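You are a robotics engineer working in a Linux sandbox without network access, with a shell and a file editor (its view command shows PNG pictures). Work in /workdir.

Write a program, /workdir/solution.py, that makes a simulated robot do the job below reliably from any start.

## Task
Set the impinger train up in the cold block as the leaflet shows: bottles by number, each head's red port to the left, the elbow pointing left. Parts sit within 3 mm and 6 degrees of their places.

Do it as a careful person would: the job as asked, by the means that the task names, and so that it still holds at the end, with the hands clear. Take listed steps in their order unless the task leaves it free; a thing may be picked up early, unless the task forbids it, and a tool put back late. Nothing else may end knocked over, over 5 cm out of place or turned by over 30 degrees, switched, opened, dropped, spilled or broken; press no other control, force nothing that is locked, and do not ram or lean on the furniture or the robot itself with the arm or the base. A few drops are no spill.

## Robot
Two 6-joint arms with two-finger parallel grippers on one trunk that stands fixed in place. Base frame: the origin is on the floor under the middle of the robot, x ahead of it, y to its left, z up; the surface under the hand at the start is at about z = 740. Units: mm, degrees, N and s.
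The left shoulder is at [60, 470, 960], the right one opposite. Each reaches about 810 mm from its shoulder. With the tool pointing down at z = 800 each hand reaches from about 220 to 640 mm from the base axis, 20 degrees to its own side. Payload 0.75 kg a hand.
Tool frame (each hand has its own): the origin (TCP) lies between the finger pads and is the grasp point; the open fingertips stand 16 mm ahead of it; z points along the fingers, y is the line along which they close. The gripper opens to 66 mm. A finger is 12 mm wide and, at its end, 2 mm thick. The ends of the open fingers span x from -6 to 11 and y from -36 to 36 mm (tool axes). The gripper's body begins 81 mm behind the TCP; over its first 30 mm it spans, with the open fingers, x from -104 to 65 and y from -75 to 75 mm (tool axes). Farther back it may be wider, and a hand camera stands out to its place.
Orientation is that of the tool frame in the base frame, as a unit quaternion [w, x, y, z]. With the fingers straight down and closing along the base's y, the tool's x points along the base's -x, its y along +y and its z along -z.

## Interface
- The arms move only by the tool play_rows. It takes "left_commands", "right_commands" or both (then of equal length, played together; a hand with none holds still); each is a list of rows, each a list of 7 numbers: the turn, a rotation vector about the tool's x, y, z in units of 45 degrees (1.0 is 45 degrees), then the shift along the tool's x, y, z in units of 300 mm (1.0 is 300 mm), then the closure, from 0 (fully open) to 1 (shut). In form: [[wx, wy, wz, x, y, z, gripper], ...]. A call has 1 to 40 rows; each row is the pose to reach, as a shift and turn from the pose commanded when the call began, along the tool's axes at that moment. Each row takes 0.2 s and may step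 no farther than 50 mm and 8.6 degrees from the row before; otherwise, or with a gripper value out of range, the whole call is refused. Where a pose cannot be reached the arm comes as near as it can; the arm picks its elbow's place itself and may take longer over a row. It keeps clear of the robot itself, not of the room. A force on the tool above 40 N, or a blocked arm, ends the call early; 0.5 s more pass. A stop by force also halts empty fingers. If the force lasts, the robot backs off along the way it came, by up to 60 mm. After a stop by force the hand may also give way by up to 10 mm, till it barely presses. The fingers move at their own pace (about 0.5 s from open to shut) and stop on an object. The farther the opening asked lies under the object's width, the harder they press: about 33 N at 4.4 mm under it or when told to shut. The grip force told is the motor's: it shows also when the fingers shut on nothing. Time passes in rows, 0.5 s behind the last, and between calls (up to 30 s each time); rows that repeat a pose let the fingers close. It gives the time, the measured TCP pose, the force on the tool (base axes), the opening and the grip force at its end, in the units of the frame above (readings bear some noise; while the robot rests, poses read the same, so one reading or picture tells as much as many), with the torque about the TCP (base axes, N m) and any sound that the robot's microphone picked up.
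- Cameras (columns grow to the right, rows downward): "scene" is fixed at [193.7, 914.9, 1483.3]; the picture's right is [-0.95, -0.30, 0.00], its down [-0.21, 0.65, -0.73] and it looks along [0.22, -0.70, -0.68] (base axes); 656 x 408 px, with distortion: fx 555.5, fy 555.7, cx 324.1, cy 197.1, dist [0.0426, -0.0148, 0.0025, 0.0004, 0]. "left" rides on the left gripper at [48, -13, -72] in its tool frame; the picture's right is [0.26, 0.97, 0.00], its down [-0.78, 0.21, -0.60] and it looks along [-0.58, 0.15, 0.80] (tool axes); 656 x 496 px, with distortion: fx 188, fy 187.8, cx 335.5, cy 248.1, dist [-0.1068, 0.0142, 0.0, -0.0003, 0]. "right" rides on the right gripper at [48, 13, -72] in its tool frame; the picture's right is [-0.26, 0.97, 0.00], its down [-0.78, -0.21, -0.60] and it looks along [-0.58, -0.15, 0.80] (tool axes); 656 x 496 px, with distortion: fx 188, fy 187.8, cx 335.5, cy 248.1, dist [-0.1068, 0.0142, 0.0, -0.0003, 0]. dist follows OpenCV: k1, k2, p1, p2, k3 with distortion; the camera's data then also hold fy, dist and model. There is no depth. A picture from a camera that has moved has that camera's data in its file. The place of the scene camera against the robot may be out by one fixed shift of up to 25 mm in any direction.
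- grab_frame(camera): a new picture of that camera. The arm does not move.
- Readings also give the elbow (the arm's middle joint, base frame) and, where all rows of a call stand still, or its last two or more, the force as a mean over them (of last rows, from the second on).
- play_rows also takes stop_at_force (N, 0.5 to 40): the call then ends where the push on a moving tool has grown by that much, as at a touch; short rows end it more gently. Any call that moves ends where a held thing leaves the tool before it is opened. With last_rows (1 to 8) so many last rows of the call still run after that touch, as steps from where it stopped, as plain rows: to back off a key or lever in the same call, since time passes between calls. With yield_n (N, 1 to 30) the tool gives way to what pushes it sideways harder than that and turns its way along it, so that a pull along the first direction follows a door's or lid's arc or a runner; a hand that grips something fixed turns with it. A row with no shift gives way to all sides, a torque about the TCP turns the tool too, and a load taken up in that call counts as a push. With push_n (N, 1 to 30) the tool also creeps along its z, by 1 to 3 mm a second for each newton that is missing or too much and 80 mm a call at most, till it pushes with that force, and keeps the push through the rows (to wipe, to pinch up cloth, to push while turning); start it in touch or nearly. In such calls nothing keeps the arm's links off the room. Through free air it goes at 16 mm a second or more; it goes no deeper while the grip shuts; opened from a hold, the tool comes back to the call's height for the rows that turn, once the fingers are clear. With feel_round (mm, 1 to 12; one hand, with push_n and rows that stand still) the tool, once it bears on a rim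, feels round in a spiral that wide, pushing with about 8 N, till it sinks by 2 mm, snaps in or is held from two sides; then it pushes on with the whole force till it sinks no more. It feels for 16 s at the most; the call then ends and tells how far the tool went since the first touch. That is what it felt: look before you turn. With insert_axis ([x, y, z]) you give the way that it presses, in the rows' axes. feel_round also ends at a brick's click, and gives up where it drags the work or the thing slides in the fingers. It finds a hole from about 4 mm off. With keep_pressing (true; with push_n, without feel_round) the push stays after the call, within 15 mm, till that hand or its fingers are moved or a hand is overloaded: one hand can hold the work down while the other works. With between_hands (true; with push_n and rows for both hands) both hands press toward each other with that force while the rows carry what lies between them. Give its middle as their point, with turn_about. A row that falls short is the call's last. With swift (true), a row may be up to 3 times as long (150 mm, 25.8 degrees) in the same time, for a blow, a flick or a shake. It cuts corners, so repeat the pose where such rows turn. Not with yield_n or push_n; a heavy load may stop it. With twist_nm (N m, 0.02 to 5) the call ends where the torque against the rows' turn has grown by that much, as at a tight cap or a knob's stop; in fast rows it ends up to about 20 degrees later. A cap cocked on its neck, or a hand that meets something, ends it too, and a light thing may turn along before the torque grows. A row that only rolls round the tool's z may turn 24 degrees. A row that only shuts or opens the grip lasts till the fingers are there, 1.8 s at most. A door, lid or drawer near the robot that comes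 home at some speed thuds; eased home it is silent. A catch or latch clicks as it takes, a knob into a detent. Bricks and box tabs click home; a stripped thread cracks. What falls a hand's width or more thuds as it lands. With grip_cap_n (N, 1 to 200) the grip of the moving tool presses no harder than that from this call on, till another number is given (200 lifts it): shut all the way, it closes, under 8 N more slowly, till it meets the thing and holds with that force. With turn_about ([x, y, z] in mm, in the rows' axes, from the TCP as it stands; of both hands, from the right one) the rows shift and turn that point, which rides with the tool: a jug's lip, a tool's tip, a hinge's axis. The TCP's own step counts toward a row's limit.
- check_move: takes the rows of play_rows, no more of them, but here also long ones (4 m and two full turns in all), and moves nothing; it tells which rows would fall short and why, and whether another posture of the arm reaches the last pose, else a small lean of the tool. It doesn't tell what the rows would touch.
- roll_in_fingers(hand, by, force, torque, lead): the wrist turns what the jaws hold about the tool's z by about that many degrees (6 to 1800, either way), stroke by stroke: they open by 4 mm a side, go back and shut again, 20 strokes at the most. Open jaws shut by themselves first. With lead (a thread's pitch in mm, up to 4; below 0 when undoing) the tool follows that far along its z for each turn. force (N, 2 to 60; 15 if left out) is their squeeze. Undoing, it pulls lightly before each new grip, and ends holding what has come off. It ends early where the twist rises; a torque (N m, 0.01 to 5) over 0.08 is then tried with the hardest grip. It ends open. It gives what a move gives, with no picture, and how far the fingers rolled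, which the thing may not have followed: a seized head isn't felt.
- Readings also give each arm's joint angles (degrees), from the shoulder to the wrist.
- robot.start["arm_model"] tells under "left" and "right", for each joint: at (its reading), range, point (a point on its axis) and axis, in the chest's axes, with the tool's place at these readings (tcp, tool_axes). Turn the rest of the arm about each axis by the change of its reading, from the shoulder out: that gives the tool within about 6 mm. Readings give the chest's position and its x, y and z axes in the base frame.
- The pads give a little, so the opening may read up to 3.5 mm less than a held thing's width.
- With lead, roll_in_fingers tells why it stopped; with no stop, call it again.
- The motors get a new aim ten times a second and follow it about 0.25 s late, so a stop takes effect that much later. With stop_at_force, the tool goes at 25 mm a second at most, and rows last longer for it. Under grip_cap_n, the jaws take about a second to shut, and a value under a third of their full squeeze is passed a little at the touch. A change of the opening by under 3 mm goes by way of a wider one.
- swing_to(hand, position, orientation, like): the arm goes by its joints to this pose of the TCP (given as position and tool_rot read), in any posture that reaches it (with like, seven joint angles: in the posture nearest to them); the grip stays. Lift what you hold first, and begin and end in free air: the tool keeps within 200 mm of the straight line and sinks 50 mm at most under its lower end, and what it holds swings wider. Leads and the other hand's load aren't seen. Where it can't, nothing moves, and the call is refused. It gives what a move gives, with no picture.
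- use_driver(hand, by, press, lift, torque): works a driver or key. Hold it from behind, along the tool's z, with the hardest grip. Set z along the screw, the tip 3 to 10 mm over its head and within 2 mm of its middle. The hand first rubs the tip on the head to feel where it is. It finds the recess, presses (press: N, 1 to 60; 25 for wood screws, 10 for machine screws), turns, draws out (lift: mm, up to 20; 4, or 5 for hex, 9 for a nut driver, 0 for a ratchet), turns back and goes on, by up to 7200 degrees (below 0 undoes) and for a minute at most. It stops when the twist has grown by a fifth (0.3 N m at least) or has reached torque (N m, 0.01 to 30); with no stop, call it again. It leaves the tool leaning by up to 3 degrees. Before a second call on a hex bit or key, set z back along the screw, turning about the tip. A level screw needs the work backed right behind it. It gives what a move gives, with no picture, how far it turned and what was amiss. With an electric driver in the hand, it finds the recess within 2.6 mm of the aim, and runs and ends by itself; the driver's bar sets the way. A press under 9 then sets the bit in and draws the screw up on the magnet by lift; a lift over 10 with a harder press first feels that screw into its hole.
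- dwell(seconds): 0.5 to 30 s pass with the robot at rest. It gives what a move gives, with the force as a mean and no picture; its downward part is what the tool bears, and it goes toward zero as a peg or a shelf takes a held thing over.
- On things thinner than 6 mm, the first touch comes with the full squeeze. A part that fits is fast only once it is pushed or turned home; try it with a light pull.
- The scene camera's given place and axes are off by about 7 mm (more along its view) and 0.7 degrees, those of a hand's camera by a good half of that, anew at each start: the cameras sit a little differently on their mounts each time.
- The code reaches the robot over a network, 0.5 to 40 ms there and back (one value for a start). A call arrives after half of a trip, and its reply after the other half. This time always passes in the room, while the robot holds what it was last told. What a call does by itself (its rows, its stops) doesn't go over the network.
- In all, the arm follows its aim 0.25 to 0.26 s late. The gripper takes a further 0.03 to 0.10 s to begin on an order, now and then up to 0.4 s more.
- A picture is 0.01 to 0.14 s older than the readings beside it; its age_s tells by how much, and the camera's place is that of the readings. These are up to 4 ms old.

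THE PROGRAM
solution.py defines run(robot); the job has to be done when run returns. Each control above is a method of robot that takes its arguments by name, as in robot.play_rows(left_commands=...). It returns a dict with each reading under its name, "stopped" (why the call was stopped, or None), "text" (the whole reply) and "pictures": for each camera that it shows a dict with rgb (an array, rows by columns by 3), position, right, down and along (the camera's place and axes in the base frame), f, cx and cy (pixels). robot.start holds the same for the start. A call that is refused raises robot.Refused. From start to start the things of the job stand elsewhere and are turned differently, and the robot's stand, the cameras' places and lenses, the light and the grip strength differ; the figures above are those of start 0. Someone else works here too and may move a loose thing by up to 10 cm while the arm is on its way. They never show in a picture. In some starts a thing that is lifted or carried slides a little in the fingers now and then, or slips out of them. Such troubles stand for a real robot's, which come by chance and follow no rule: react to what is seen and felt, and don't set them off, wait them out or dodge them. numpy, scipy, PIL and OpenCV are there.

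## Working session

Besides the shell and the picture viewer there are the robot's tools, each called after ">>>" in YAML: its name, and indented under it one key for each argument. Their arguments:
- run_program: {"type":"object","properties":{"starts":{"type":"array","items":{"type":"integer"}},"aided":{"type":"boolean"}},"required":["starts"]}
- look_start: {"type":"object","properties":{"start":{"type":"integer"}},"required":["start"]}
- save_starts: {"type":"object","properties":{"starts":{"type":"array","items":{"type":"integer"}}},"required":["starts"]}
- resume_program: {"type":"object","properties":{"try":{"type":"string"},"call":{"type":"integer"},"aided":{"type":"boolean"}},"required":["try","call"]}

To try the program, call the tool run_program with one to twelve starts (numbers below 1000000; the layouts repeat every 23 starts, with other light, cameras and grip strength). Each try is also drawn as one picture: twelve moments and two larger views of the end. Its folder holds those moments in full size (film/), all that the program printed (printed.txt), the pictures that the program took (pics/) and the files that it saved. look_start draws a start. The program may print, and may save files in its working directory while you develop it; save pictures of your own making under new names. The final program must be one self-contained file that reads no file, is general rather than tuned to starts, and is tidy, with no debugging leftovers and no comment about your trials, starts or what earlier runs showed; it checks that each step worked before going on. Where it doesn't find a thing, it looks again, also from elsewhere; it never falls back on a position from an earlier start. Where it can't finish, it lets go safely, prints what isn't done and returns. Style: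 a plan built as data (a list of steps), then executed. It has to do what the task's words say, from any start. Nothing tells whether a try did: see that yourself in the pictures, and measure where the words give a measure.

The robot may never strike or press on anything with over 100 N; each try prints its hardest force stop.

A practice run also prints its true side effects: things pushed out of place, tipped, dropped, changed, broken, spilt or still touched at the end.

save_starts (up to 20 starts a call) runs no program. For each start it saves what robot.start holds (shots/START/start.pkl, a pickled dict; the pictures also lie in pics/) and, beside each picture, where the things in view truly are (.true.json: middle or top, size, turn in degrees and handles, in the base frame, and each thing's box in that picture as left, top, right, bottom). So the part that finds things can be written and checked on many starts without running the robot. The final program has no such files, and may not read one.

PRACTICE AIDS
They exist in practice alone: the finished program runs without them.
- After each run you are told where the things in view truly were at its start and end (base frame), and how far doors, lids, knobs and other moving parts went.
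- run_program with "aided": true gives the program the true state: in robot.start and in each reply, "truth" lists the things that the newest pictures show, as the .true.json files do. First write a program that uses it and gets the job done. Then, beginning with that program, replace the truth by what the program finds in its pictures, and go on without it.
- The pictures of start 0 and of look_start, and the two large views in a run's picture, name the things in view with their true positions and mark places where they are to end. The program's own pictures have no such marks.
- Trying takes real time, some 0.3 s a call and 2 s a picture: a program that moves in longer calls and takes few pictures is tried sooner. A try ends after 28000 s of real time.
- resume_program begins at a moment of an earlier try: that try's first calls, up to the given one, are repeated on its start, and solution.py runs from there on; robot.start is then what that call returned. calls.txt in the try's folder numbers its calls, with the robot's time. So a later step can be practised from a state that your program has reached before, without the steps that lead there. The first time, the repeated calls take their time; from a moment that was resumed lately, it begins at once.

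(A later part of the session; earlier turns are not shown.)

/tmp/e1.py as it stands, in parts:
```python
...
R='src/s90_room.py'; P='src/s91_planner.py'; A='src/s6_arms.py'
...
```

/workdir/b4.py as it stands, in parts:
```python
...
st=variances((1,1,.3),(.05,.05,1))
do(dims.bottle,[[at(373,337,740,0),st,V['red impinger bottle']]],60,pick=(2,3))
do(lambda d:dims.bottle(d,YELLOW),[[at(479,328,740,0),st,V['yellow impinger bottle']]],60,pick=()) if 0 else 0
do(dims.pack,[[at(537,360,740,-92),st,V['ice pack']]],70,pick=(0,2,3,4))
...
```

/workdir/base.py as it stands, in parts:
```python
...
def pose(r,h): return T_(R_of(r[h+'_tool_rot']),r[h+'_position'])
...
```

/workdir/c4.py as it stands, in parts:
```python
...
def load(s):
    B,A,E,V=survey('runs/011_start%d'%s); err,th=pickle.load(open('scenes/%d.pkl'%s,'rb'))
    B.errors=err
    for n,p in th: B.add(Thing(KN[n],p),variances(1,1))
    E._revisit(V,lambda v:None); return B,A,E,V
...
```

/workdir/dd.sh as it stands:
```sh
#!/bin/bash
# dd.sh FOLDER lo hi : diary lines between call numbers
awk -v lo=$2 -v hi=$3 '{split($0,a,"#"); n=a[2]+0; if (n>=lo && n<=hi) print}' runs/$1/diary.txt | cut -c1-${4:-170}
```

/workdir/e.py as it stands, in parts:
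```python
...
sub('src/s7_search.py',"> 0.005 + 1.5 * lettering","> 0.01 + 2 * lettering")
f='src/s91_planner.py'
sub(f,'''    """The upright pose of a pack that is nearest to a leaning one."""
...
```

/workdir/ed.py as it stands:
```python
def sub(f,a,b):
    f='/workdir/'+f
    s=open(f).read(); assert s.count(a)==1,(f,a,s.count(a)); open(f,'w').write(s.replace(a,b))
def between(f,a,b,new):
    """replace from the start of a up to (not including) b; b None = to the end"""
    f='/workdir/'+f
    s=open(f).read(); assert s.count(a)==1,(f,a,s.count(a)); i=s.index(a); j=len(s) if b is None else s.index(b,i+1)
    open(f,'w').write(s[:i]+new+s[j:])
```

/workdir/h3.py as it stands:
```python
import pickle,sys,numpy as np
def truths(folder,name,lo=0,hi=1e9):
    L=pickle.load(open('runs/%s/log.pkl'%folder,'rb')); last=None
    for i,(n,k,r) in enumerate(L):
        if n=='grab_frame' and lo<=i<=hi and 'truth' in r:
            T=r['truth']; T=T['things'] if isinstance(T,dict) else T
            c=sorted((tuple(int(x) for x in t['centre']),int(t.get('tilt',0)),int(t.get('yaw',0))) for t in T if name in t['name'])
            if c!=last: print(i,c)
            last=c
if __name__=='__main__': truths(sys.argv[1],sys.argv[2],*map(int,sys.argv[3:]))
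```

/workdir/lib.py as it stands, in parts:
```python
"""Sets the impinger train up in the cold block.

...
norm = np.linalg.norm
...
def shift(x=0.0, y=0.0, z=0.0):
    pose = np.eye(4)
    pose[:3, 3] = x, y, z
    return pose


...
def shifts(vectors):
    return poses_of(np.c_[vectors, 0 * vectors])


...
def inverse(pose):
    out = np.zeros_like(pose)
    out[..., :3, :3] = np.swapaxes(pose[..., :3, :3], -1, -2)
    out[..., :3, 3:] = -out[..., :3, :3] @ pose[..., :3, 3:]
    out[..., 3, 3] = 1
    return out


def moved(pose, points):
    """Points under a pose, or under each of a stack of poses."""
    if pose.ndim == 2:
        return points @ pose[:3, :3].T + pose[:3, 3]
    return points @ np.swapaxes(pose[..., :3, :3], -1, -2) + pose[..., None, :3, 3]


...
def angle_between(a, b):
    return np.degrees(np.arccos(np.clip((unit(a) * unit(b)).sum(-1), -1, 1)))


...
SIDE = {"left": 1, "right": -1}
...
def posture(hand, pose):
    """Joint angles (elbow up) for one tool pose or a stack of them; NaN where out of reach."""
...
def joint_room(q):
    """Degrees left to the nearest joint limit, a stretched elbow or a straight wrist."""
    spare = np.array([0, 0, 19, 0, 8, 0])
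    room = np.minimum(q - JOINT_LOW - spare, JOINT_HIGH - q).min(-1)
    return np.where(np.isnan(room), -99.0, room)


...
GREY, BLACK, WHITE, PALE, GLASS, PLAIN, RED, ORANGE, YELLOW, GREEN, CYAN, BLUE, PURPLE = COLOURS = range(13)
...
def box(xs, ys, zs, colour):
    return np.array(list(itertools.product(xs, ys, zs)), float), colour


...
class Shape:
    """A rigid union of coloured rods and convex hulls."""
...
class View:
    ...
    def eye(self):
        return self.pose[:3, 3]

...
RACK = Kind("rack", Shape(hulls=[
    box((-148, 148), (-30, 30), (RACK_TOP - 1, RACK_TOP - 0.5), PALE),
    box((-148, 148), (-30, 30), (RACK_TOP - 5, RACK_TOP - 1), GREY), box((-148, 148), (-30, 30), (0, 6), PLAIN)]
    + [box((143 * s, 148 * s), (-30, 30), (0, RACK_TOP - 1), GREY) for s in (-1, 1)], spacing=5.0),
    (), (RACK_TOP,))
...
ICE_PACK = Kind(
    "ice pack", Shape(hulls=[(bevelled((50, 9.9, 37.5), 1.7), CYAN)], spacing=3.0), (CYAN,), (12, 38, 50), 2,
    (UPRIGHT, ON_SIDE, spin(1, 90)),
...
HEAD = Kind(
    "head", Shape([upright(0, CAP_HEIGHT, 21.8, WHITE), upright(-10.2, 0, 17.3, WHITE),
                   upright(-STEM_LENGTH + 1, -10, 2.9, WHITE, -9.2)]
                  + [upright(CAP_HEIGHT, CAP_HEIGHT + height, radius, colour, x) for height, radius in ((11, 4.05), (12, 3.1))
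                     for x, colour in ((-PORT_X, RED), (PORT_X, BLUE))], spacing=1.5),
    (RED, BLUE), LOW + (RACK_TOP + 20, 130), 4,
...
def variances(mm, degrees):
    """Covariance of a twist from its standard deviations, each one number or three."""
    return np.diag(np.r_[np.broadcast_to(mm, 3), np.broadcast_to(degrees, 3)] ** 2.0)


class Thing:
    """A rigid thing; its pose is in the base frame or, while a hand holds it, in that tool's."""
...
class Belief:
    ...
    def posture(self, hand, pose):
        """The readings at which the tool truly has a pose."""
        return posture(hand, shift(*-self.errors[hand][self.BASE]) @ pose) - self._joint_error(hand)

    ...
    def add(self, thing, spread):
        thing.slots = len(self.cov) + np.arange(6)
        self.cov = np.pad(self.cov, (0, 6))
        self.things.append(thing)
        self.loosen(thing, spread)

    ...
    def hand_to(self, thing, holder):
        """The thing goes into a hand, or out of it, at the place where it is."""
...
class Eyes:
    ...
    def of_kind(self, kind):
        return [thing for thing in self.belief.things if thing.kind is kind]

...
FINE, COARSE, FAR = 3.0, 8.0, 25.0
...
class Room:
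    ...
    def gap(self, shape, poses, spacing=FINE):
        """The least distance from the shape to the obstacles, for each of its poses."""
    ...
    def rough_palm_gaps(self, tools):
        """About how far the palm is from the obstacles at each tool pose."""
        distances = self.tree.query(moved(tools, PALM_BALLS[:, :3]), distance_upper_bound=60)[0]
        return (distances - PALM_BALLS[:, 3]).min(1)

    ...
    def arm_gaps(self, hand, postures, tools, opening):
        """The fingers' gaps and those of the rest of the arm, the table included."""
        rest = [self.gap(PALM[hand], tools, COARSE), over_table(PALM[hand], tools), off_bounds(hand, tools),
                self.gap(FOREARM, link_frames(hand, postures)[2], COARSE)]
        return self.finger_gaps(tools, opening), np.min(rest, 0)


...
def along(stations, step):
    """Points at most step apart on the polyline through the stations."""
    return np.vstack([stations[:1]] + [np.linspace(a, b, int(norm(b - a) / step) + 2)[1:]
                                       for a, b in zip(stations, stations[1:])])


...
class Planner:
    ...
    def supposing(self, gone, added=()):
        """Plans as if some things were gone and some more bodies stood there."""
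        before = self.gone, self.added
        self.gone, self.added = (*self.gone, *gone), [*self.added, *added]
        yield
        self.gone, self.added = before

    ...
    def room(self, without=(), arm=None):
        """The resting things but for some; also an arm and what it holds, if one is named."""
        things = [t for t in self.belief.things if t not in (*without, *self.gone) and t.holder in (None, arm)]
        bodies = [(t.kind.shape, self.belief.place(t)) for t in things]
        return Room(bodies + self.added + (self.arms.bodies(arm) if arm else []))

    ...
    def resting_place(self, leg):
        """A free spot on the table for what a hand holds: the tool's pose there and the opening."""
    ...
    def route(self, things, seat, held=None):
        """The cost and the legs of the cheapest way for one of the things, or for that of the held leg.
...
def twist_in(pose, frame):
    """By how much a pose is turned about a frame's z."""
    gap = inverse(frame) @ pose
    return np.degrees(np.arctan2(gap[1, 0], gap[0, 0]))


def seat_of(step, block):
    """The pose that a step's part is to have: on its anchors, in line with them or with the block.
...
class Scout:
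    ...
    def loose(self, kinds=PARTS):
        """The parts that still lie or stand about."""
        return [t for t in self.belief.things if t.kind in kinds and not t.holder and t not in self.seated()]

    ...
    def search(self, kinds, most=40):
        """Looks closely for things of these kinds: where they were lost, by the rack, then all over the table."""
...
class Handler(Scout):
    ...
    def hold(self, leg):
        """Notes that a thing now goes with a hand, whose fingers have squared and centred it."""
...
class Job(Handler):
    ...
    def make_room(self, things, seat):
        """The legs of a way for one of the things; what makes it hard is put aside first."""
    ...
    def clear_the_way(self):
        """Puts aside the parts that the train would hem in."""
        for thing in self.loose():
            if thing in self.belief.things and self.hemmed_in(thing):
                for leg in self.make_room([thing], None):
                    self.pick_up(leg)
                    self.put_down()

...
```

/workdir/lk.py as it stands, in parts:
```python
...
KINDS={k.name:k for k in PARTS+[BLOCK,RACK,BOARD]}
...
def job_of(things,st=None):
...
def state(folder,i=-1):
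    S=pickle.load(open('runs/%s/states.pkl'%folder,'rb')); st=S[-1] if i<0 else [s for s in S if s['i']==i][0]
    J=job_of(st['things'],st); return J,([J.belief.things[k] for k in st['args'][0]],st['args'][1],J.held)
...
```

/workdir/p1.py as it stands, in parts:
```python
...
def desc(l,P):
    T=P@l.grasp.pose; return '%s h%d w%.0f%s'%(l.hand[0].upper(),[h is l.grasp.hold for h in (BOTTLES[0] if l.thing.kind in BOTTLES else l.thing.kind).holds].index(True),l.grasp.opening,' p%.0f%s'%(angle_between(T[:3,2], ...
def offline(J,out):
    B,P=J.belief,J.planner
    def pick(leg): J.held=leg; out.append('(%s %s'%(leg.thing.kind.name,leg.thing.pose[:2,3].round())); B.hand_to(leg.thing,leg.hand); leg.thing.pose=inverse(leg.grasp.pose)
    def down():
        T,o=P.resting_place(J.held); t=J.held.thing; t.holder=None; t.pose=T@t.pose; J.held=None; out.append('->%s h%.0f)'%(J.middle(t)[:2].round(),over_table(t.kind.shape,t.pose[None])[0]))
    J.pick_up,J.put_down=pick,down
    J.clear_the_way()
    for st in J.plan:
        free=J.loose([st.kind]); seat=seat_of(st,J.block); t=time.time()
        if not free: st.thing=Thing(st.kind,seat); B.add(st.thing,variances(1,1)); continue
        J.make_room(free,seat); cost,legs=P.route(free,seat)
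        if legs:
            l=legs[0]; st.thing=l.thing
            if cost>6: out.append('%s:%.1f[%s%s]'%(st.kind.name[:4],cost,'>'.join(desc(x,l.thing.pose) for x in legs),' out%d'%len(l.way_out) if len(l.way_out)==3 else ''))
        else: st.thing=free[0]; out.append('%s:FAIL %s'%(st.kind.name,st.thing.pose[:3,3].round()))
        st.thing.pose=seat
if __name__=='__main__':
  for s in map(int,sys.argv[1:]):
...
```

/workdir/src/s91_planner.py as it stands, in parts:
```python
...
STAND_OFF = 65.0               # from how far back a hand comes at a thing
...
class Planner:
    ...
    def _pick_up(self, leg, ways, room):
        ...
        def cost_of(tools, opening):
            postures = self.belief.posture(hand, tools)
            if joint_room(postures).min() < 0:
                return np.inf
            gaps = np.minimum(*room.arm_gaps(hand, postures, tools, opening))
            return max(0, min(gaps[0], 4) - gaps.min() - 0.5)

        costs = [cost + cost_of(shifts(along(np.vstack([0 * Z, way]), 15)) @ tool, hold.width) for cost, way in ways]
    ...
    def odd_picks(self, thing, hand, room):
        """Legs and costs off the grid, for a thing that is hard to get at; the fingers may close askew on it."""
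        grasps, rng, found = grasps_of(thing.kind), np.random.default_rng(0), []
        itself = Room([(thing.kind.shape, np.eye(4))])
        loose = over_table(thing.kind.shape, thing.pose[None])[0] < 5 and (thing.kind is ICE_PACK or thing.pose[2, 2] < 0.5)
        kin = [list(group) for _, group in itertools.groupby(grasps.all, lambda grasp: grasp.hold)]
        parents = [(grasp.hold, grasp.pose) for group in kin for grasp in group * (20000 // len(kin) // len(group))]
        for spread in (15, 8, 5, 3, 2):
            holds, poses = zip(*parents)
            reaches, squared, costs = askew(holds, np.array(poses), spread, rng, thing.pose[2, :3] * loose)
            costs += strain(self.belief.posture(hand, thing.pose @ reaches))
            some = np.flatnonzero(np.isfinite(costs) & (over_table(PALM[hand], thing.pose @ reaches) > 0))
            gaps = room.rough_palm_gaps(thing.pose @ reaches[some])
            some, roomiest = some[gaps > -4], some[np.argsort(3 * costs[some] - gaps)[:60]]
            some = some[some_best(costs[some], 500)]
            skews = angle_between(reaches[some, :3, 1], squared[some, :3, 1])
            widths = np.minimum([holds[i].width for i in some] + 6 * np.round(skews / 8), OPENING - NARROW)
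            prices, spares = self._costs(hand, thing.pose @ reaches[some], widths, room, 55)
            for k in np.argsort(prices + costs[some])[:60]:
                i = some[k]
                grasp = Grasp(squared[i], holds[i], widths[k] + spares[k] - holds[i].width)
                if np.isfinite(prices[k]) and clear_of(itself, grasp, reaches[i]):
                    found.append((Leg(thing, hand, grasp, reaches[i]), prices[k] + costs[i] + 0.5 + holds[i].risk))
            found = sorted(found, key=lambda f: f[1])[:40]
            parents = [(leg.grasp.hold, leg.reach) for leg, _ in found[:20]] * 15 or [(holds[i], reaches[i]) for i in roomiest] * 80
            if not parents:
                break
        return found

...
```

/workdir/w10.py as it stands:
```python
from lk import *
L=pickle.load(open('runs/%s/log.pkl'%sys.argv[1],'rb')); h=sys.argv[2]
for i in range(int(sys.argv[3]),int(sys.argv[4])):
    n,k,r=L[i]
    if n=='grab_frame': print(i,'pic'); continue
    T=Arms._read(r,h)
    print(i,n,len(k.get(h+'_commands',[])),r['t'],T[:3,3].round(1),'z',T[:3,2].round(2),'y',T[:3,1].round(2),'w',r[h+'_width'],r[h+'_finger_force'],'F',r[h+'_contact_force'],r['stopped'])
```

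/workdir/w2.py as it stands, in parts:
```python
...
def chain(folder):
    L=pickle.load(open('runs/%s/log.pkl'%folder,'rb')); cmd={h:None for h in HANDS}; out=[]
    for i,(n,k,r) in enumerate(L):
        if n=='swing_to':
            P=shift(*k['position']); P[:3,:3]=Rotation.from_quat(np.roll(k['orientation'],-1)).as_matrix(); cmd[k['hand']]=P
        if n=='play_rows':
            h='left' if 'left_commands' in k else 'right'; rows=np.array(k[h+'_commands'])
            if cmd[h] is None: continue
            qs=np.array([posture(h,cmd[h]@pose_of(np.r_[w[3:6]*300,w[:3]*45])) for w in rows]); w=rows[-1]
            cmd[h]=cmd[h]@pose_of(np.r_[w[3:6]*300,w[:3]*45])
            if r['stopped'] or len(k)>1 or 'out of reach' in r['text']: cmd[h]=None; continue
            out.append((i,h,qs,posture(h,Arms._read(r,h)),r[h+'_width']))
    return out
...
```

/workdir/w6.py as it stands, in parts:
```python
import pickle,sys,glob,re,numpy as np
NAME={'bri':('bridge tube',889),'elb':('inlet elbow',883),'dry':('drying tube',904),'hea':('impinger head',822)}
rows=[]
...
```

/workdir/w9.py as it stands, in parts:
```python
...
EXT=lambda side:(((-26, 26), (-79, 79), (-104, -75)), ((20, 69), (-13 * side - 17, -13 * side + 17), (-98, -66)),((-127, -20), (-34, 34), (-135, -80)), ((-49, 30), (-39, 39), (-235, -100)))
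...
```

View /workdir/runs/030_start35/film.png

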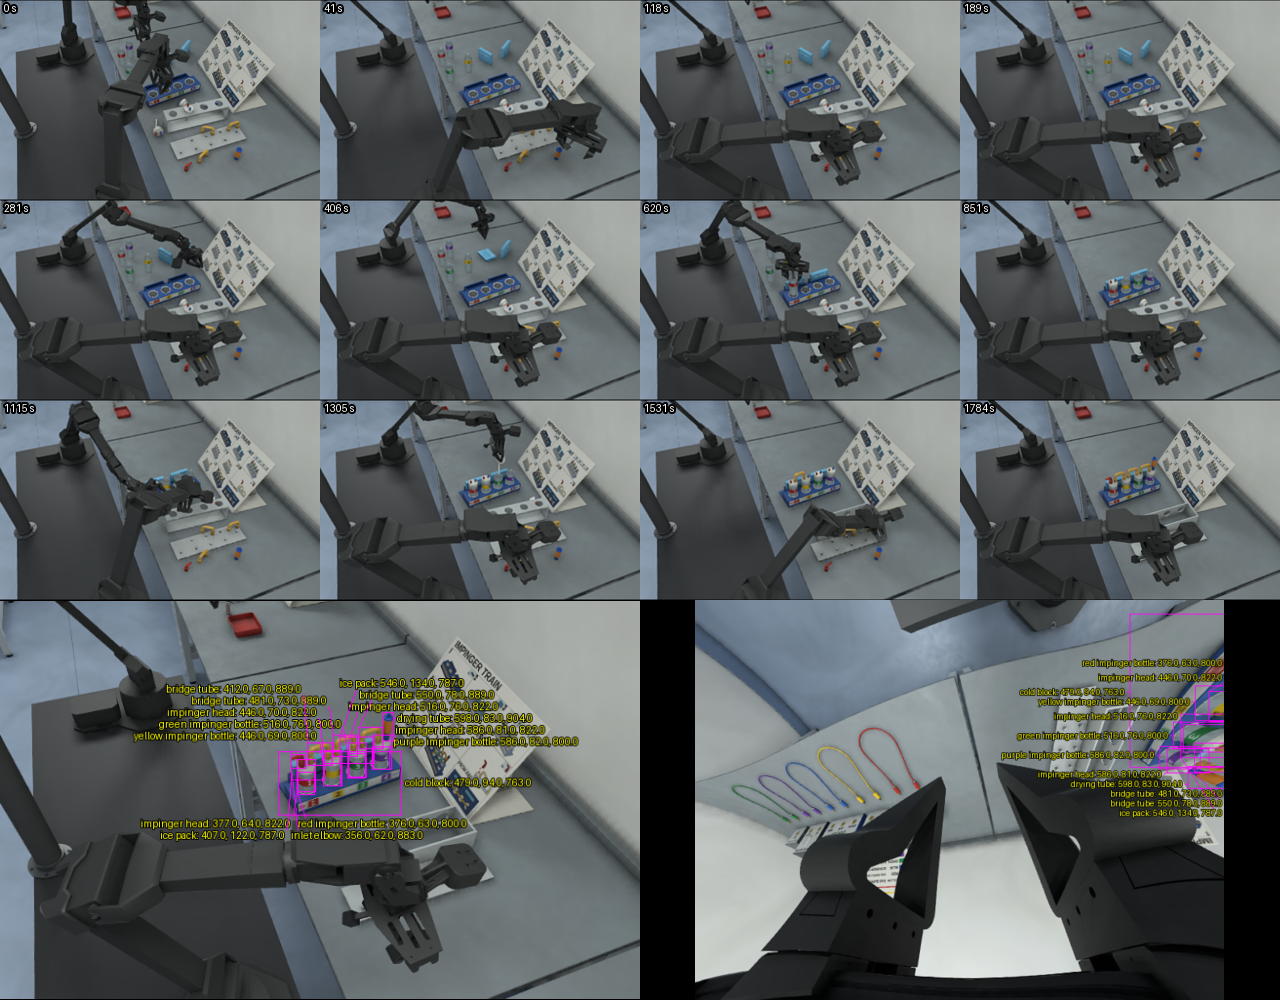

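```bash
cd /workdir && python h3.py 030_start35 rack | grep -v "\[\]" | awk '{k=$0; sub(/^[0-9]+ /,"",k); if(k!=l) print; l=k}'; sed -n 1,29p runs/030_start35/diary.txt | cut -c1-140; grep -n "route\|=====" runs/030_start35/diary.txt | awk -F'#' '$2+0>585' | cut -c1-140 | head -24
```

```text
19 [((510, -138, 786), 0, -94)]
846 [((537, -175, 770), 90, -77)]
   0.0 #0 swing left
   1.9 #1 swing right
  45.2 #28 lacking ['head']
  45.2 #28 search ['head']
  86.0 #34 lacking ['head']
 109.0 #41 lacking ['head']
 139.4 #49 lacking []
 139.4 #49 hemmed in head [710.  75. 776.]
 139.4 #49 route 6.5 left h5 o20 [710.  75. 776.] tilt 84 pitch 44 skew 0 [ 0.  0. 55.]
 163.6 #53   look colk:1.00/81(1.5,0.1) head:NO0.27/142(0.0,0.0)
 164.8 #54 confirm head
 167.0 #56   look colk:?1.00/21(0.0,0.0) head:NO0.20/203(0.0,0.0)
 171.1 #58   look colk:0.98/66(0.5,0.2) head:NO0.05/236(0.0,0.0)
 182.1 #61   look colk:1.00/264(0.5,0.2) head:NO0.33/267(0.0,0.0)
 182.1 #61 LOSE head
 182.1 #61 search ['head']
 208.2 #69 lacking ['head']
 263.4 #96 lacking ['head']
 291.2 #102 lacking ['head']
 320.4 #110 lacking []
 320.4 #110 hemmed in head [619. -87. 763.]
 320.4 #110 route 19.6 left h7 o38 [619. -87. 763.] tilt 77 pitch 42 skew 25 [ 0. 20. 55.]
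 320.4 #110 route 2.7 left h0 o58 [496. -31. 761.] tilt 79 pitch 26 skew 0 [ 0.  0. 97.]
 353.7 #114   look colk:0.93/30(1.6,0.1) head:0.87/134(0.9,0.6)
 357.6 #116   trim 1 [0.4 1.6 1.7] -> [-0.3 -1.1  2. ] 1.1 deg across 1.0
 357.6 #117   look colk:0.95/61(0.2,0.0) head:NO0.37/86(0.0,0.0) head:0.79/115(0.7,0.7)
 365.1 #121   trim 3 [ 1.   1.8 -2.2] -> [ 0.9  0.7 -2. ] 1.3 deg across 1.3
 367.4 #122 TROUBLE in shut the left arm stopped: stopped in row 6 (left hand): the held thing left the tool; the commanded pose is now the 
 367.4 #122 swing left
312:1293.9 #597 route 0.5 left h0 o58
329:1320.7 #615 ===== head onto bottle 4 cpu 201
334:1379.7 #635 route 37.2 right h5 o20 > left h0 o58 [633. -68. 763.] tilt 78 pitch 48 skew 0 [ 0.  0. 55.]
341:1408.1 #648 route 5.3 right h5 o20 > left h0 o58
349:1438.4 #662 route 1.1 left h0 o58
366:1477.3 #685 ===== bridge from head 1 to head 2 cpu 222
367:1477.3 #685 route 0.8 right h0 o26 [ 447. -332.  741.] tilt 0 pitch 33 skew 0 [ 0.  0. 55.]
374:1499.9 #697 route 0.2 right h0 o26
387:1518.1 #710 ===== bridge from head 2 to head 3 cpu 226
390:1521.5 #712 route 1.3 right h0 o26 [ 644. -244.  749.] tilt 0 pitch 42 skew 0 [ 0.  0. 55.]
397:1533.2 #720 route 0.3 right h0 o26
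410:1562.7 #739 ===== bridge from head 3 to head 4 cpu 230
411:1562.7 #739 route 3.7 right h0 o26 [ 522. -236.  746.] tilt 5 pitch 49 skew 0 [ 0.  0. 55.]
418:1584.7 #751 route 0.4 right h0 o26
431:1609.1 #767 ===== elbow onto head 1 cpu 234
432:1609.1 #767 route 2.2 right h1 o24 [ 360. -355.  742.] tilt 1 pitch 29 skew 0 [ 0.  0. 55.]
439:1627.2 #778 route 1.0 right h1 o24
456:1676.1 #801 ===== drying tube onto head 4 cpu 238
457:1676.1 #801 route 3.7 right h3 o36 [ 577. -380.  741.] tilt 0 pitch 75 skew 0 [ 0.  0. 55.]
464:1705.7 #815 route 3.0 right h3 o36
477:1735.7 #834 ===== inspect
```

```bash
cd /workdir && ./dd.sh 030_start35 615 662 140; ls runs/030_start35/film | tr '\n' ' '; python - <<'EOF'
import pickle
L=pickle.load(open('runs/030_start35/log.pkl','rb'))
print([(i,[t['centre'] for t in r['truth'] if t['name']=='head rack']) for i,(n,k,r) in enumerate(L) if i>540 and n=='grab_frame' and r.get('truth') and any(t['name']=='head rack' for t in r['truth'])])
print([t for t in L[19][2]['truth'] if t['name'] in('leaflet','head rack','peg board')])
EOF
python w10.py 030_start35 right 635 650
```

```text
1320.7 #615   look colk:1.00/88(0.1,0.0) head:0.89/154(7.7,1.9)
1320.7 #615   SEAT [-1.3  1.1  1.9] 2.1 deg
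1320.7 #615 ===== head onto bottle 4 cpu 201
1320.7 #615 search ['head']
1331.1 #621 lacking ['head']
1342.5 #627 lacking ['head']
1379.7 #635 lacking []
1379.7 #635 route 37.2 right h5 o20 > left h0 o58 [633. -68. 763.] tilt 78 pitch 48 skew 0 [ 0.  0. 55.]
1390.2 #637   look pegd:NO0.29/87(0.0,0.0) colk:1.00/50(1.1,0.2) head:0.78/188(1.0,0.4)
1394.5 #639   trim 1 [-1.9 -1.  -1.2] -> [0.1 0.9 1. ] 0.9 deg across 0.7
1394.5 #640   look colk:0.82/39(0.6,0.1) head:0.68/111(0.4,0.7)
1403.9 #645   trim 4 [ 2.3 -6.6 -2.9] -> [ 1.7 -4.2 -2.4] 1.8 deg across 4.2
1406.3 #646   shut 6 5.7
1408.1 #648   look *head:0.74/50(0.6,4.8) pegd:NO0.09/78(0.0,0.0) colk:0.91/34(0.9,0.3) brie:NO0.00/163(0.0,0.0)
1408.1 #648 route 5.3 right h5 o20 > left h0 o58
1417.2 #650   look *head:?0.48/31(0.0,0.0) colk:1.00/147(0.5,0.2)
1423.2 #652   look colk:0.98/63(2.1,0.3) rack:NO0.16/288(0.0,0.0) *head:0.87/121(2.0,6.2)
1428.9 #655   trim 2 [-0.3  0.2  3.2] -> [-0.7 -0.2 -0.3] 0.2 deg across 0.7
1428.9 #656   look *head:0.73/110(2.1,0.8)
1432.5 #658   trim 1 [-0.8 -1.6  1.9] -> [-0.5 -0.2  1.3] 0.5 deg across 0.5
1435.2 #659   shut 44 42.9
1438.4 #662   look *head:?0.62/132(0.0,0.0)
1438.4 #662 route 1.1 left h0 o58
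00_0s.png 01_41s.png 02_118s.png 03_189s.png 04_281s.png 05_406s.png 06_620s.png 07_851s.png 08_1115s.png 09_1305s.png 10_1531s.png 11_1784s.png [(549, [[510.0, -138.0, 786.0]]), (551, [[510.0, -138.0, 786.0]]), (556, [[510.0, -138.0, 786.0]]), (559, [[510.0, -138.0, 786.0]]), (846, [[537.0, -175.0, 770.0]])]
[{'name': 'head rack', 'centre': [510.0, -138.0, 786.0], 'size': [60.0, 296.0, 92.0], 'yaw': -94.0, 'tilt': 0, 'foot_top_z': [740.0, 832.0]}]
635 pic
636 play_rows 24 1390.2 [538.7 -42.  829. ] z [ 0.78  0.06 -0.62] y [0.31 0.83 0.47] w 19.4 0.1 F [-3.4, -4.9, 19.7] None
637 pic
638 play_rows 7 1392.5 [567.9 -46.4 778.6] z [ 0.76  0.05 -0.65] y [0.34 0.83 0.45] w 19.4 0.0 F [-1.8, -1.6, 1.1] None
639 play_rows 7 1394.5 [566.1 -48.3 776.4] z [ 0.75  0.04 -0.67] y [0.35 0.83 0.44] w 19.4 0.0 F [-3.6, -3.8, -0.2] None
640 pic
641 play_rows 4 1396.1 [583.2 -40.6 764.4] z [ 0.75  0.05 -0.66] y [0.34 0.83 0.44] w 19.8 0.6 F [-7.5, -6.0, 5.7] None
642 play_rows 7 1398.1 [583.  -40.3 764.1] z [ 0.76  0.03 -0.65] y [0.33 0.84 0.43] w 19.6 0.1 F [-2.3, 1.4, 4.3] None
643 play_rows 7 1400.0 [582.7 -42.5 764.1] z [ 0.75  0.04 -0.66] y [0.34 0.83 0.44] w 19.4 0.1 F [2.5, 3.5, -1.6] None
644 play_rows 7 1402.0 [583.2 -42.6 763.9] z [ 0.75  0.04 -0.66] y [0.34 0.84 0.43] w 19.4 0.0 F [-1.9, 1.0, 4.3] None
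645 play_rows 7 1403.9 [583.8 -43.  763.8] z [ 0.76  0.02 -0.65] y [0.34 0.84 0.43] w 19.4 0.1 F [-2.5, -1.0, 4.3] None
646 play_rows 7 1406.3 [584.1 -43.4 761.4] z [ 0.77  0.03 -0.64] y [0.34 0.84 0.44] w 5.7 23.1 F [-0.9, 1.5, 2.0] None
647 play_rows 6 1408.1 [583.2 -44.7 812.1] z [ 0.76  0.02 -0.65] y [0.34 0.84 0.43] w 5.4 22.3 F [5.2, 6.9, -4.4] None
648 pic
649 play_rows 36 1417.2 [420.5 -97.7 891.9] z [-0.08  0.89 -0.46] y [-1.   -0.07  0.03] w 5.3 22.6 F [-3.5, -1.6, 0.3] None
```

```bash
cd /workdir && export OMP_NUM_THREADS=1 && cat > w13.py <<'EOF'
from p1 import *
import w9
def report(J,things,seat):
    P=J.planner; p=things[0]; c,legs=P.route(things,seat); print(round(c,1),[(desc(l,p.pose),l.grasp.hold.point) for l in legs],p.pose[:3,3].round(),p.pose[:3,2].round(2))
    if not legs: return
    l=legs[0]; T=p.pose@l.reach; room=P.room([p]); parts=[Shape(hulls=[box(*e,PLAIN)]) for e in w9.EXT(SIDE[l.hand])]
    for name,Ts in (('axial',T@shifts(np.outer((0,-15,-30,-45,-65),Z))),('up',shifts(np.outer((15,30,45,65),Z))@T)):
        q=J.belief.posture(l.hand,Ts); f,r=room.arm_gaps(l.hand,q,Ts,l.grasp.opening); print('  ',name,'room',joint_room(q).round(),'f',f.round(),'r',r.round(),[room.gap(s,Ts,COARSE).min().round() for s in parts])
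if __name__=='__main__':
  for f,i in (('030_start35',635),('030_start35',110)):
    J,(things,seat,held)=state(f,i); report(J,things,seat); print(J.eyes.of_kind(RACK)[0].pose[:3,3],twist_in(J.eyes.of_kind(RACK)[0].pose,np.eye(4)))
EOF
python w13.py; for s in 9 10 13 16 19 23 25 26 29 31 35 37; do grep "route" runs/030_start$s/diary.txt | grep tilt | awk -v s=$s '{split($0,a,"route "); if (a[2]+0>12) print s, $0}' | cut -c1-150; done
```

```text
37.2 [('R h5 w20 p48', (-9.2, 0, -45)), ('L h0 w58', (0, 0, 10))] [633. -68. 763.] [ 0.87 -0.44  0.21]
   axial room [ 6.  9. 12. 15. 18.] f [3. 7. 3. 3. 4.] r [ -2.  -6. -11. -14. -14.] [np.float64(-14.0), np.float64(25.0), np.float64(-2.0), np.float64(-1.0)]
   up room [ 8. 10. 12. 14.] f [ 5.  6.  8. 21.] r [ -8. -14. -14.  -3.] [np.float64(-14.0), np.float64(25.0), np.float64(4.0), np.float64(7.0)]
[ 503.59 -138.51  739.98] 176.05058790605884
19.6 [('L h7 w38 p45 sk24', (-9.2, 0, -72))] [619. -87. 763.] [ 0.65 -0.73  0.22]
   axial room [ 1.  6. 10. 12. 11.] f [ 2.  2.  5.  8. 15.] r [-1.  6.  9.  9. 18.] [np.float64(-1.0), np.float64(-0.0), np.float64(25.0), np.float64(15.0)]
   up room [3. 5. 6. 8.] f [ 7. 14. 24. 25.] r [ 9. 20. 25. 25.] [np.float64(9.0), np.float64(11.0), np.float64(25.0), np.float64(25.0)]
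[ 503.48 -138.32  739.82] 175.93642825883398
10 1023.9 #489 route 34.6 left h7 o20 > right h0 o58 [646. -59. 763.] tilt 78 pitch 47 skew 3 [ 0.  0. 55.]
10 1058.4 #499 route 37.4 left h7 o20 > right h0 o58 [647. -61. 762.] tilt 79 pitch 50 skew 3 [ 0.  0. 55.]
25  729.2 #383 route 30.6 left h0 o64 > right h0 o58 [595. -19. 761.] tilt 77 pitch 53 skew 7 [ 0.  0. 55.]
25  751.6 #391 route 32.8 left h0 o58 > right h0 o58 [597. -18. 762.] tilt 85 pitch 55 skew 2 [ 0.  0. 55.]
25  978.0 #525 route 15.4 right h0 o22 > left h1 o24 [ 340. -164.  748.] tilt 83 pitch 27 skew 0 [ -0. -20.  97.]
26  846.6 #411 route 20.3 left h0 o58 > right h5 o20 > left h0 o58 [714. 180. 758.] tilt 72 pitch 44 skew 1 [ 0.  0. 55.]
35  320.4 #110 route 19.6 left h7 o38 [619. -87. 763.] tilt 77 pitch 42 skew 25 [ 0. 20. 55.]
35  462.5 #176 route 14.1 left h12 o66 [537. 379. 751.] tilt 90 pitch 12 skew 0 False
35  505.8 #208 route 12.4 left h12 o66 [539. 453. 750.] tilt 90 pitch 19 skew 0 False
35 1148.2 #533 route 14.4 right h3 o22 > left h0 o58 [497. -31. 761.] tilt 79 pitch 19 skew 0 [ 0.  0. 97.]
35 1379.7 #635 route 37.2 right h5 o20 > left h0 o58 [633. -68. 763.] tilt 78 pitch 48 skew 0 [ 0.  0. 55.]
37  163.0 #72 route 12.7 right h10 o52 > left h11 o34 > right h5 o34 [661. -58. 740.] tilt 0 pitch 52 skew 20 [ 0.  0. 55.]
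```

```bash
cd /workdir && export OMP_NUM_THREADS=1 && cat > p2.py <<'EOF'
"""offline plans for all layouts, from the beliefs of earlier runs"""
from p1 import *
import glob,re
def layout(s):
    best=None
    for f in sorted(glob.glob('runs/0[23]*_start*/states.pkl'),reverse=True):
        if int(re.search(r'start(\d+)',f).group(1))%23!=s: continue
        L=pickle.load(open(f.replace('states','log'),'rb')); T=[r['truth'] for n,k,r in L[:40] if r.get('truth')]
        if not T: continue
        heads={tuple(t['centre']) for ts in T for t in ts if t['name']=='impinger head'}
        for st in pickle.load(open(f,'rb'))[:4]:
            if len(st['things'])==18 and not st['held'] and all(i is None for i in st['steps']):
                if all(min(norm(moved(p,np.array([-1.5,0,-28]))-c) for c in heads)<22 for n,p,h in st['things'] if n=='head'): return f,job_of(st['things'])
    return None,None
def corridor(J,l):
    P=J.planner; p=l.thing; T=p.pose@l.reach; room=P.room([p])
    Ts=np.vstack([T@shifts(np.outer((0,-15,-30,-45,-65),Z)),shifts(along(np.vstack([0*Z,l.way_out]),15))@T]); q=J.belief.posture(l.hand,Ts); f,r=room.arm_gaps(l.hand,q,Ts,l.grasp.opening)
    return 'j%.0f f%.0f r%.0f in%.0f out%.0f'%(joint_room(q)[0],f[0],r[0],np.minimum(f,r)[1:5].min(),np.minimum(f,r)[5:].min())
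def offline2(J,out):
    B,P=J.belief,J.planner
    def pick(leg): J.held=leg; out.append('(%s %s %s %s'%(leg.thing.kind.name,leg.thing.pose[:2,3].round(),desc(leg,leg.thing.pose),corridor(J,leg))); B.hand_to(leg.thing,leg.hand); leg.thing.pose=inverse(leg.grasp.pose)
    def down():
        T,o=P.resting_place(J.held); t=J.held.thing; t.holder=None; t.pose=T@t.pose; J.held=None; out.append(')')
    J.pick_up,J.put_down=pick,down
    J.clear_the_way()
    for st in J.plan:
        free=J.loose([st.kind]); seat=seat_of(st,J.block)
        J.make_room(free,seat); cost,legs=P.route(free,seat)
        if legs:
            l=legs[0]; st.thing=l.thing; c=corridor(J,l)
            if cost>12 or re.search(r'[frnt]-[3-9]|[frnt]-\d\d',c): out.append('%s%s:%.1f[%s %s]'%(st.kind.name[:4],l.thing.pose[:2,3].round(),cost,'>'.join(desc(x,l.thing.pose) for x in legs),c))
        else: st.thing=free[0]; out.append('%s:FAIL %s'%(st.kind.name,st.thing.pose[:3,3].round()))
        st.thing.pose=seat
if __name__=='__main__':
  for s in map(int,sys.argv[1:]):
    f,J=layout(s)
    if not J: print(s,'no state'); continue
    out=[]; t0=time.time(); offline2(J,out); print(s,'%.0fs'%(time.time()-t0),' '.join(out),flush=True)
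EOF
cat > all2.sh <<'EOF'
export OMP_NUM_THREADS=1
(python p2.py $(seq 0 2 22) > /tmp/a.txt 2>&1 & python p2.py $(seq 1 2 21) > /tmp/b.txt 2>&1; wait); cat /tmp/a.txt /tmp/b.txt | sort -n | cut -c1-420
EOF
timeout 575 bash all2.sh
```

```text
0 38s (head [581.  78.] L h3 w22 p23 j11 f6 r18 in12 out6 )
1 no state
2 57s (head [596. -16.] L h5 w20 p34 j5 f4 r1 in9 out1 ) elbo[ 340. -164.]:13.4[R h0 w59 p30 sk40>L h1 w24 j25 f5 r17 in10 out-2]
3 no state
4 no state
5 69s (head [587. -63.] L h5 w20 p50 sk1 j3 f5 r2 in2 out2 ) head:FAIL [635. -50. 763.]
6 33s 
7 35s 
8 33s 
9 25s 
10 no state
11 38s 
12 49s (head [619. -87.] L h7 w31 p46 sk23 j2 f2 r-0 in3 out-6 ) head[496. -31.]:17.3[R h5 w20 p26>L h0 w58 j6 f3 r-0 in-0 out-2]
13 29s 
14 47s ice [660. -58.]:13.4[R h10 w52 p43 sk25 j11 f25 r19 in21 out19] head[ 631. -194.]:17.0[R h6 w20 p34>L h0 w58>R h0 w58 j2 f11 r8 in8 out8]
15 no state
16 no state
17 43s head[ 700. -296.]:14.3[R h2 w15 p30 sk3>L h0 w58 j9 f6 r12 in12 out6]
18 39s (head [635. -62.] R h0 w58 p37 j4 f7 r1 in9 out1 )
19 36s (head [ 600. -207.] R h2 w15 p24 sk2 j14 f6 r14 in7 out1 )
20 28s 
21 39s head[606. -60.]:12.2[R h9 w44 p38 sk5>L h0 w58 j11 f9 r15 in12 out9]
22 no state
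```

```bash
cd /workdir && export OMP_NUM_THREADS=1 && cat > mk.py <<'EOF'
"""true layouts: places from the truth, turns from the beliefs of earlier runs"""
from lk import *
import glob,re
NAME={'cold block':'cold block','head rack':'rack','peg board':'peg board','ice pack':'ice pack','impinger head':'head','bridge tube':'bridge','inlet elbow':'elbow','drying tube':'drying tube','red impinger bottle':'bottle 1','yellow impinger bottle':'bottle 2','green impinger bottle':'bottle 3','purple impinger bottle':'bottle 4'}
out={}
for s in range(23):
    truth,beliefs=[],[]
    for f in sorted(glob.glob('runs/0[123]*_start*/states.pkl'),reverse=True):
        if int(re.search(r'start(\d+)',f).group(1))%23!=s: continue
        L=pickle.load(open(f.replace('states','log'),'rb'))
        if L[0][2].get('t',0)>1: continue
        for n,k,r in L[:30]:
            for t in r.get('truth') or ():
                if t['name'] in NAME and not any(o['name']==t['name'] and norm(np.subtract(o['centre'],t['centre']))<8 for o in truth): truth.append(t)
        beliefs+=[(n,p) for st in pickle.load(open(f,'rb')) for n,p,h in st['things'] if not h]
    things=[]
    for t in truth:
        K=KINDS[NAME[t['name']]]; c=[(norm(moved(p,K.shape.middle)-t['centre']),p) for n,p in beliefs if n==K.name and abs(angle_between(p[:3,2],Z)-t.get('tilt',0))<10]
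        if not c or min(x[0] for x in c)>20: print(s,'missing',t['name'],t['centre'],t.get('tilt')); continue
        p=min(c,key=lambda x:x[0])[1].copy(); p[:2,3]+=(t['centre']-moved(p,K.shape.middle))[:2]; things.append((K.name,p))
    out[s]=things; print(s,len(things),end='; ')
pickle.dump(out,open('layouts.pkl','wb'))
EOF
python mk.py; python - <<'EOF'
from ed import *
between('p2.py','def layout(s):','def corridor',"""def layout(s):
    T=pickle.load(open('layouts.pkl','rb'))[s]
    return None,(job_of(T) if T else None)
""")
sub('p2.py',"        J.make_room(free,seat);","        if not free: st.thing=Thing(st.kind,seat); B.add(st.thing,variances(1,1)); out.append('no '+st.kind.name); continue\n        J.make_room(free,seat);")
EOF
```

```text
0 16; 1 16; 2 16; 3 16; 4 16; 5 16; 6 16; 7 16; 8 16; 9 16; 10 16; 11 18; 12 18; 13 16; 14 18; 15 16; 16 16; 17 16; 18 16; 19 16; 20 16; 21 16; 22 16; 
```

```bash
cd /workdir && export OMP_NUM_THREADS=1 && python - <<'EOF'
from ed import *
sub('mk.py',"        for n,k,r in L[:30]:\n            for t in r.get('truth') or ():\n                if t['name'] in NAME and","        for i,(n,k,r) in enumerate(L):\n            for t in r.get('truth') or ():\n                if t['name']=='leaflet': leaf[s]=t\n                if t['name'] in NAME and (i<30 or t['name'] in ('head rack','peg board') and not any(o['name']==t['name'] for o in truth)) and")
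sub('mk.py',"out={}","out={}; leaf={}")
sub('mk.py',"    out[s]=things;","""    for name in ('rack','peg board'):
        if not any(n==name for n,p in things):
            b=[p for n,p in beliefs if n=='cold block'][0]; p=[p for n,p in beliefs if n==name][0].copy(); p[:2,3]+=([q for n,q in things if n=='cold block'][0]-b)[:2,3]; things.append((name,p)); print('(belief %s)'%name,end='')
    out[s]=things;""")
EOF
echo "print(); [print(s,t['centre'],t['size'],t['yaw'],t.get('tilt')) for s,t in list(leaf.items())[:23]]" >> mk.py; python mk.py
```

```text
(belief rack)(belief peg board)0 18; 1 18; 2 18; (belief rack)(belief peg board)3 18; (belief rack)(belief peg board)4 18; (belief rack)(belief peg board)5 18; (belief rack)(belief peg board)6 18; (belief rack)(belief peg board)7 18; (belief rack)(belief peg board)8 18; (belief rack)(belief peg board)9 18; (belief rack)(belief peg board)10 18; 11 18; 12 18; (belief rack)(belief peg board)13 18; 14 18; 15 18; 16 18; (belief peg board)17 18; (belief rack)(belief peg board)18 18; (belief rack)(belief peg board)19 18; 20 18; (belief rack)(belief peg board)21 18; (belief rack)(belief peg board)22 18; 
1 [810.0, 176.0, 873.0] [420.0, 193.0, 265.0] -86.0 0
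2 [757.0, 148.0, 873.0] [420.0, 193.0, 265.0] -90.0 0
12 [809.0, 47.0, 873.0] [420.0, 193.0, 265.0] -93.0 0
14 [788.0, -35.0, 873.0] [420.0, 193.0, 265.0] -90.0 0
15 [782.0, 17.0, 873.0] [420.0, 193.0, 265.0] -89.0 0
16 [764.0, 180.0, 873.0] [420.0, 193.0, 265.0] -87.0 0
```

```bash
cd /workdir && export OMP_NUM_THREADS=1 && python - <<'EOF'
from ed import *
f='src/s91_planner.py'
sub(f,"""            gaps = room.rough_palm_gaps(thing.pose @ reaches[some])
""","""            tools = thing.pose @ reaches[some]
            gaps = np.min([room.rough_palm_gaps(shift(z=up) @ tools @ shift(z=-back))
                           for back, up in ((0, 0), (30, 0), (STAND_OFF, 0), (0, 25))], 0)
            costs[some] += np.maximum(2 - gaps, 0) / 2
""")
sub(f,"""            return max(0, min(gaps[0], 4) - gaps.min() - 0.5)
""","""            return max(0, min(gaps[0], 4) - gaps.min() - 0.5) if gaps.min() > -5 else np.inf
""")
EOF
python build.py; timeout 578 bash all2.sh
```

```text
0 38s (head [583.  77.] L h3 w22 p23 j10 f7 r17 in13 out7 )
1 48s (head [642.  14.] L h9 w44 p48 sk10 j1 f6 r3 in3 out3 )
2 59s (head [594. -15.] L h5 w20 p34 j6 f4 r1 in10 out1 ) elbo[ 340. -161.]:15.5[R h0 w59 p25 sk41>L h1 w24 j22 f4 r15 in9 out2]
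3 45s head[672. -79.]:14.4[R h4 w13 p47 sk0>L h0 w58 j4 f4 r8 in9 out4]
4 37s (head [618. -88.] R h3 w21 p42 sk8 j4 f3 r2 in4 out2 )
5 86s (head [583. -64.] L h4 w19 p53 sk11 j3 f5 r-0 in-0 out-0 ) head:FAIL [631. -46. 763.]
6 34s 
7 38s 
8 33s elbo[ 289. -264.]:12.1[R h0 w29 p45>L h2 w21 j9 f5 r9 in9 out5]
9 27s 
10 53s head:FAIL [651. -62. 762.]
11 42s 
12 42s head[502. -32.]:15.4[R h0 w58 p19>L h2 w22 j11 f11 r7 in12 out7] head[627. -86.]:21.8[R h6 w20 p42 sk3>L h0 w58 j3 f3 r-1 in-4 out-1]
13 28s 
14 48s ice [655. -61.]:12.0[R h10 w52 p42 sk24 j12 f25 r20 in22 out20] head[ 625. -198.]:15.9[R h6 w20 p34>L h0 w58>R h0 w58 j5 f10 r6 in8 out6]
15 31s 
16 35s 
17 42s head[ 702. -291.]:14.4[R h2 w15 p29 sk0>L h0 w58 j8 f5 r12 in11 out5]
18 31s (head [639. -61.] R h0 w58 p37 j3 f7 r0 in8 out0 )
19 29s (head [ 600. -209.] R h2 w15 p20 sk0 j12 f7 r15 in9 out1 )
20 24s 
21 33s head[608. -62.]:12.3[R h9 w44 p38 sk4>L h0 w58 j11 f9 r13 in13 out9]
22 43s head[ 654. -230.]:17.1[R h3 w34 p26 sk14>L h5 w20>R h0 w58 j11 f4 r5 in7 out3]
```

```bash
cd /workdir && export OMP_NUM_THREADS=1 && cat > w14.py <<'EOF'
from p2 import *
def hard(s):
    f,J=layout(s); P=J.planner; R=J.eyes.of_kind(RACK)[0]; heads=[h for h in J.loose([HEAD]) if h.pose[2,2]<.5 and h.pose[0,3]>570]
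    for p in heads:
        home=R.pose.copy(); ax=home[:3,0]*np.sign(home[0,0]); out=[]
        with P.supposing([t for t in J.loose() if t is not p]):
            for d in (0,40,80,120):
                R.pose=shift(*(-d*ax))@home; c,l=P.route([p],None); out.append('%d:%.1f%s'%(d,c,l[0].hand[0] if l else ''))
        R.pose=home; print(s,p.pose[:3,3].round(),p.pose[:2,2].round(1),'rack',home[:2,3].round(),' '.join(out),flush=True)
if __name__=='__main__':
    for s in map(int,sys.argv[1:]): hard(s)
EOF
(python w14.py 5 10 12 3 > /tmp/a.txt & python w14.py 4 18 1 2 14 > /tmp/b.txt; wait); cat /tmp/a.txt /tmp/b.txt; python - <<'EOF'
from p2 import *
ims=[]
for s in (5,10,12,3,4,18):
    f,J=layout(s); im=top([(t.kind.shape,t.pose) for t in J.belief.things],(520,-60),250,400); cv2.putText(im,str(s),(5,20),0,.7,(255,255,255),2); ims.append(im)
cv2.imwrite('v/a.png',np.vstack([np.hstack(ims[:3]),np.hstack(ims[3:])]))
EOF
```

```text
5 [583. -64. 767.] [0.8 0.6] rack [ 471. -110.] 0:20.2l 40:inf 80:18.1l 120:4.7r
5 [631. -46. 763.] [0.8 0.6] rack [ 471. -110.] 0:inf 40:inf 80:11.7r 120:3.8r
10 [651. -62. 762.] [ 0.9 -0.4] rack [ 474. -118.] 0:inf 40:inf 80:9.0r 120:4.2r
12 [627. -86. 763.] [ 0.7 -0.7] rack [ 509. -138.] 0:17.1r 40:17.4r 80:9.9r 120:3.1r
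3 [672. -79. 761.] [1.  0.2] rack [468. -59.] 0:10.2r 40:6.9r 80:5.3r 120:4.2r
4 [618. -88. 760.] [-0.7  0.7] rack [ 474. -162.] 0:10.5r 40:12.2r 80:8.2r 120:3.9r
18 [639. -61. 764.] [-0.3  0.9] rack [ 470. -211.] 0:7.4r 40:7.0r 80:7.0r 120:5.7r
1 [642.  14. 761.] [0.9 0.5] rack [473. -60.] 0:16.5l 40:16.9l 80:16.4l 120:10.5r
2 [594. -15. 762.] [ 0.9 -0.4] rack [ 445. -104.] 0:7.8l 40:7.8l 80:7.0r 120:3.5r
14 [ 625. -198.  764.] [-0.9 -0.3] rack [ 473. -260.] 0:6.4r 40:2.9r 80:2.3r 120:0.6r
```

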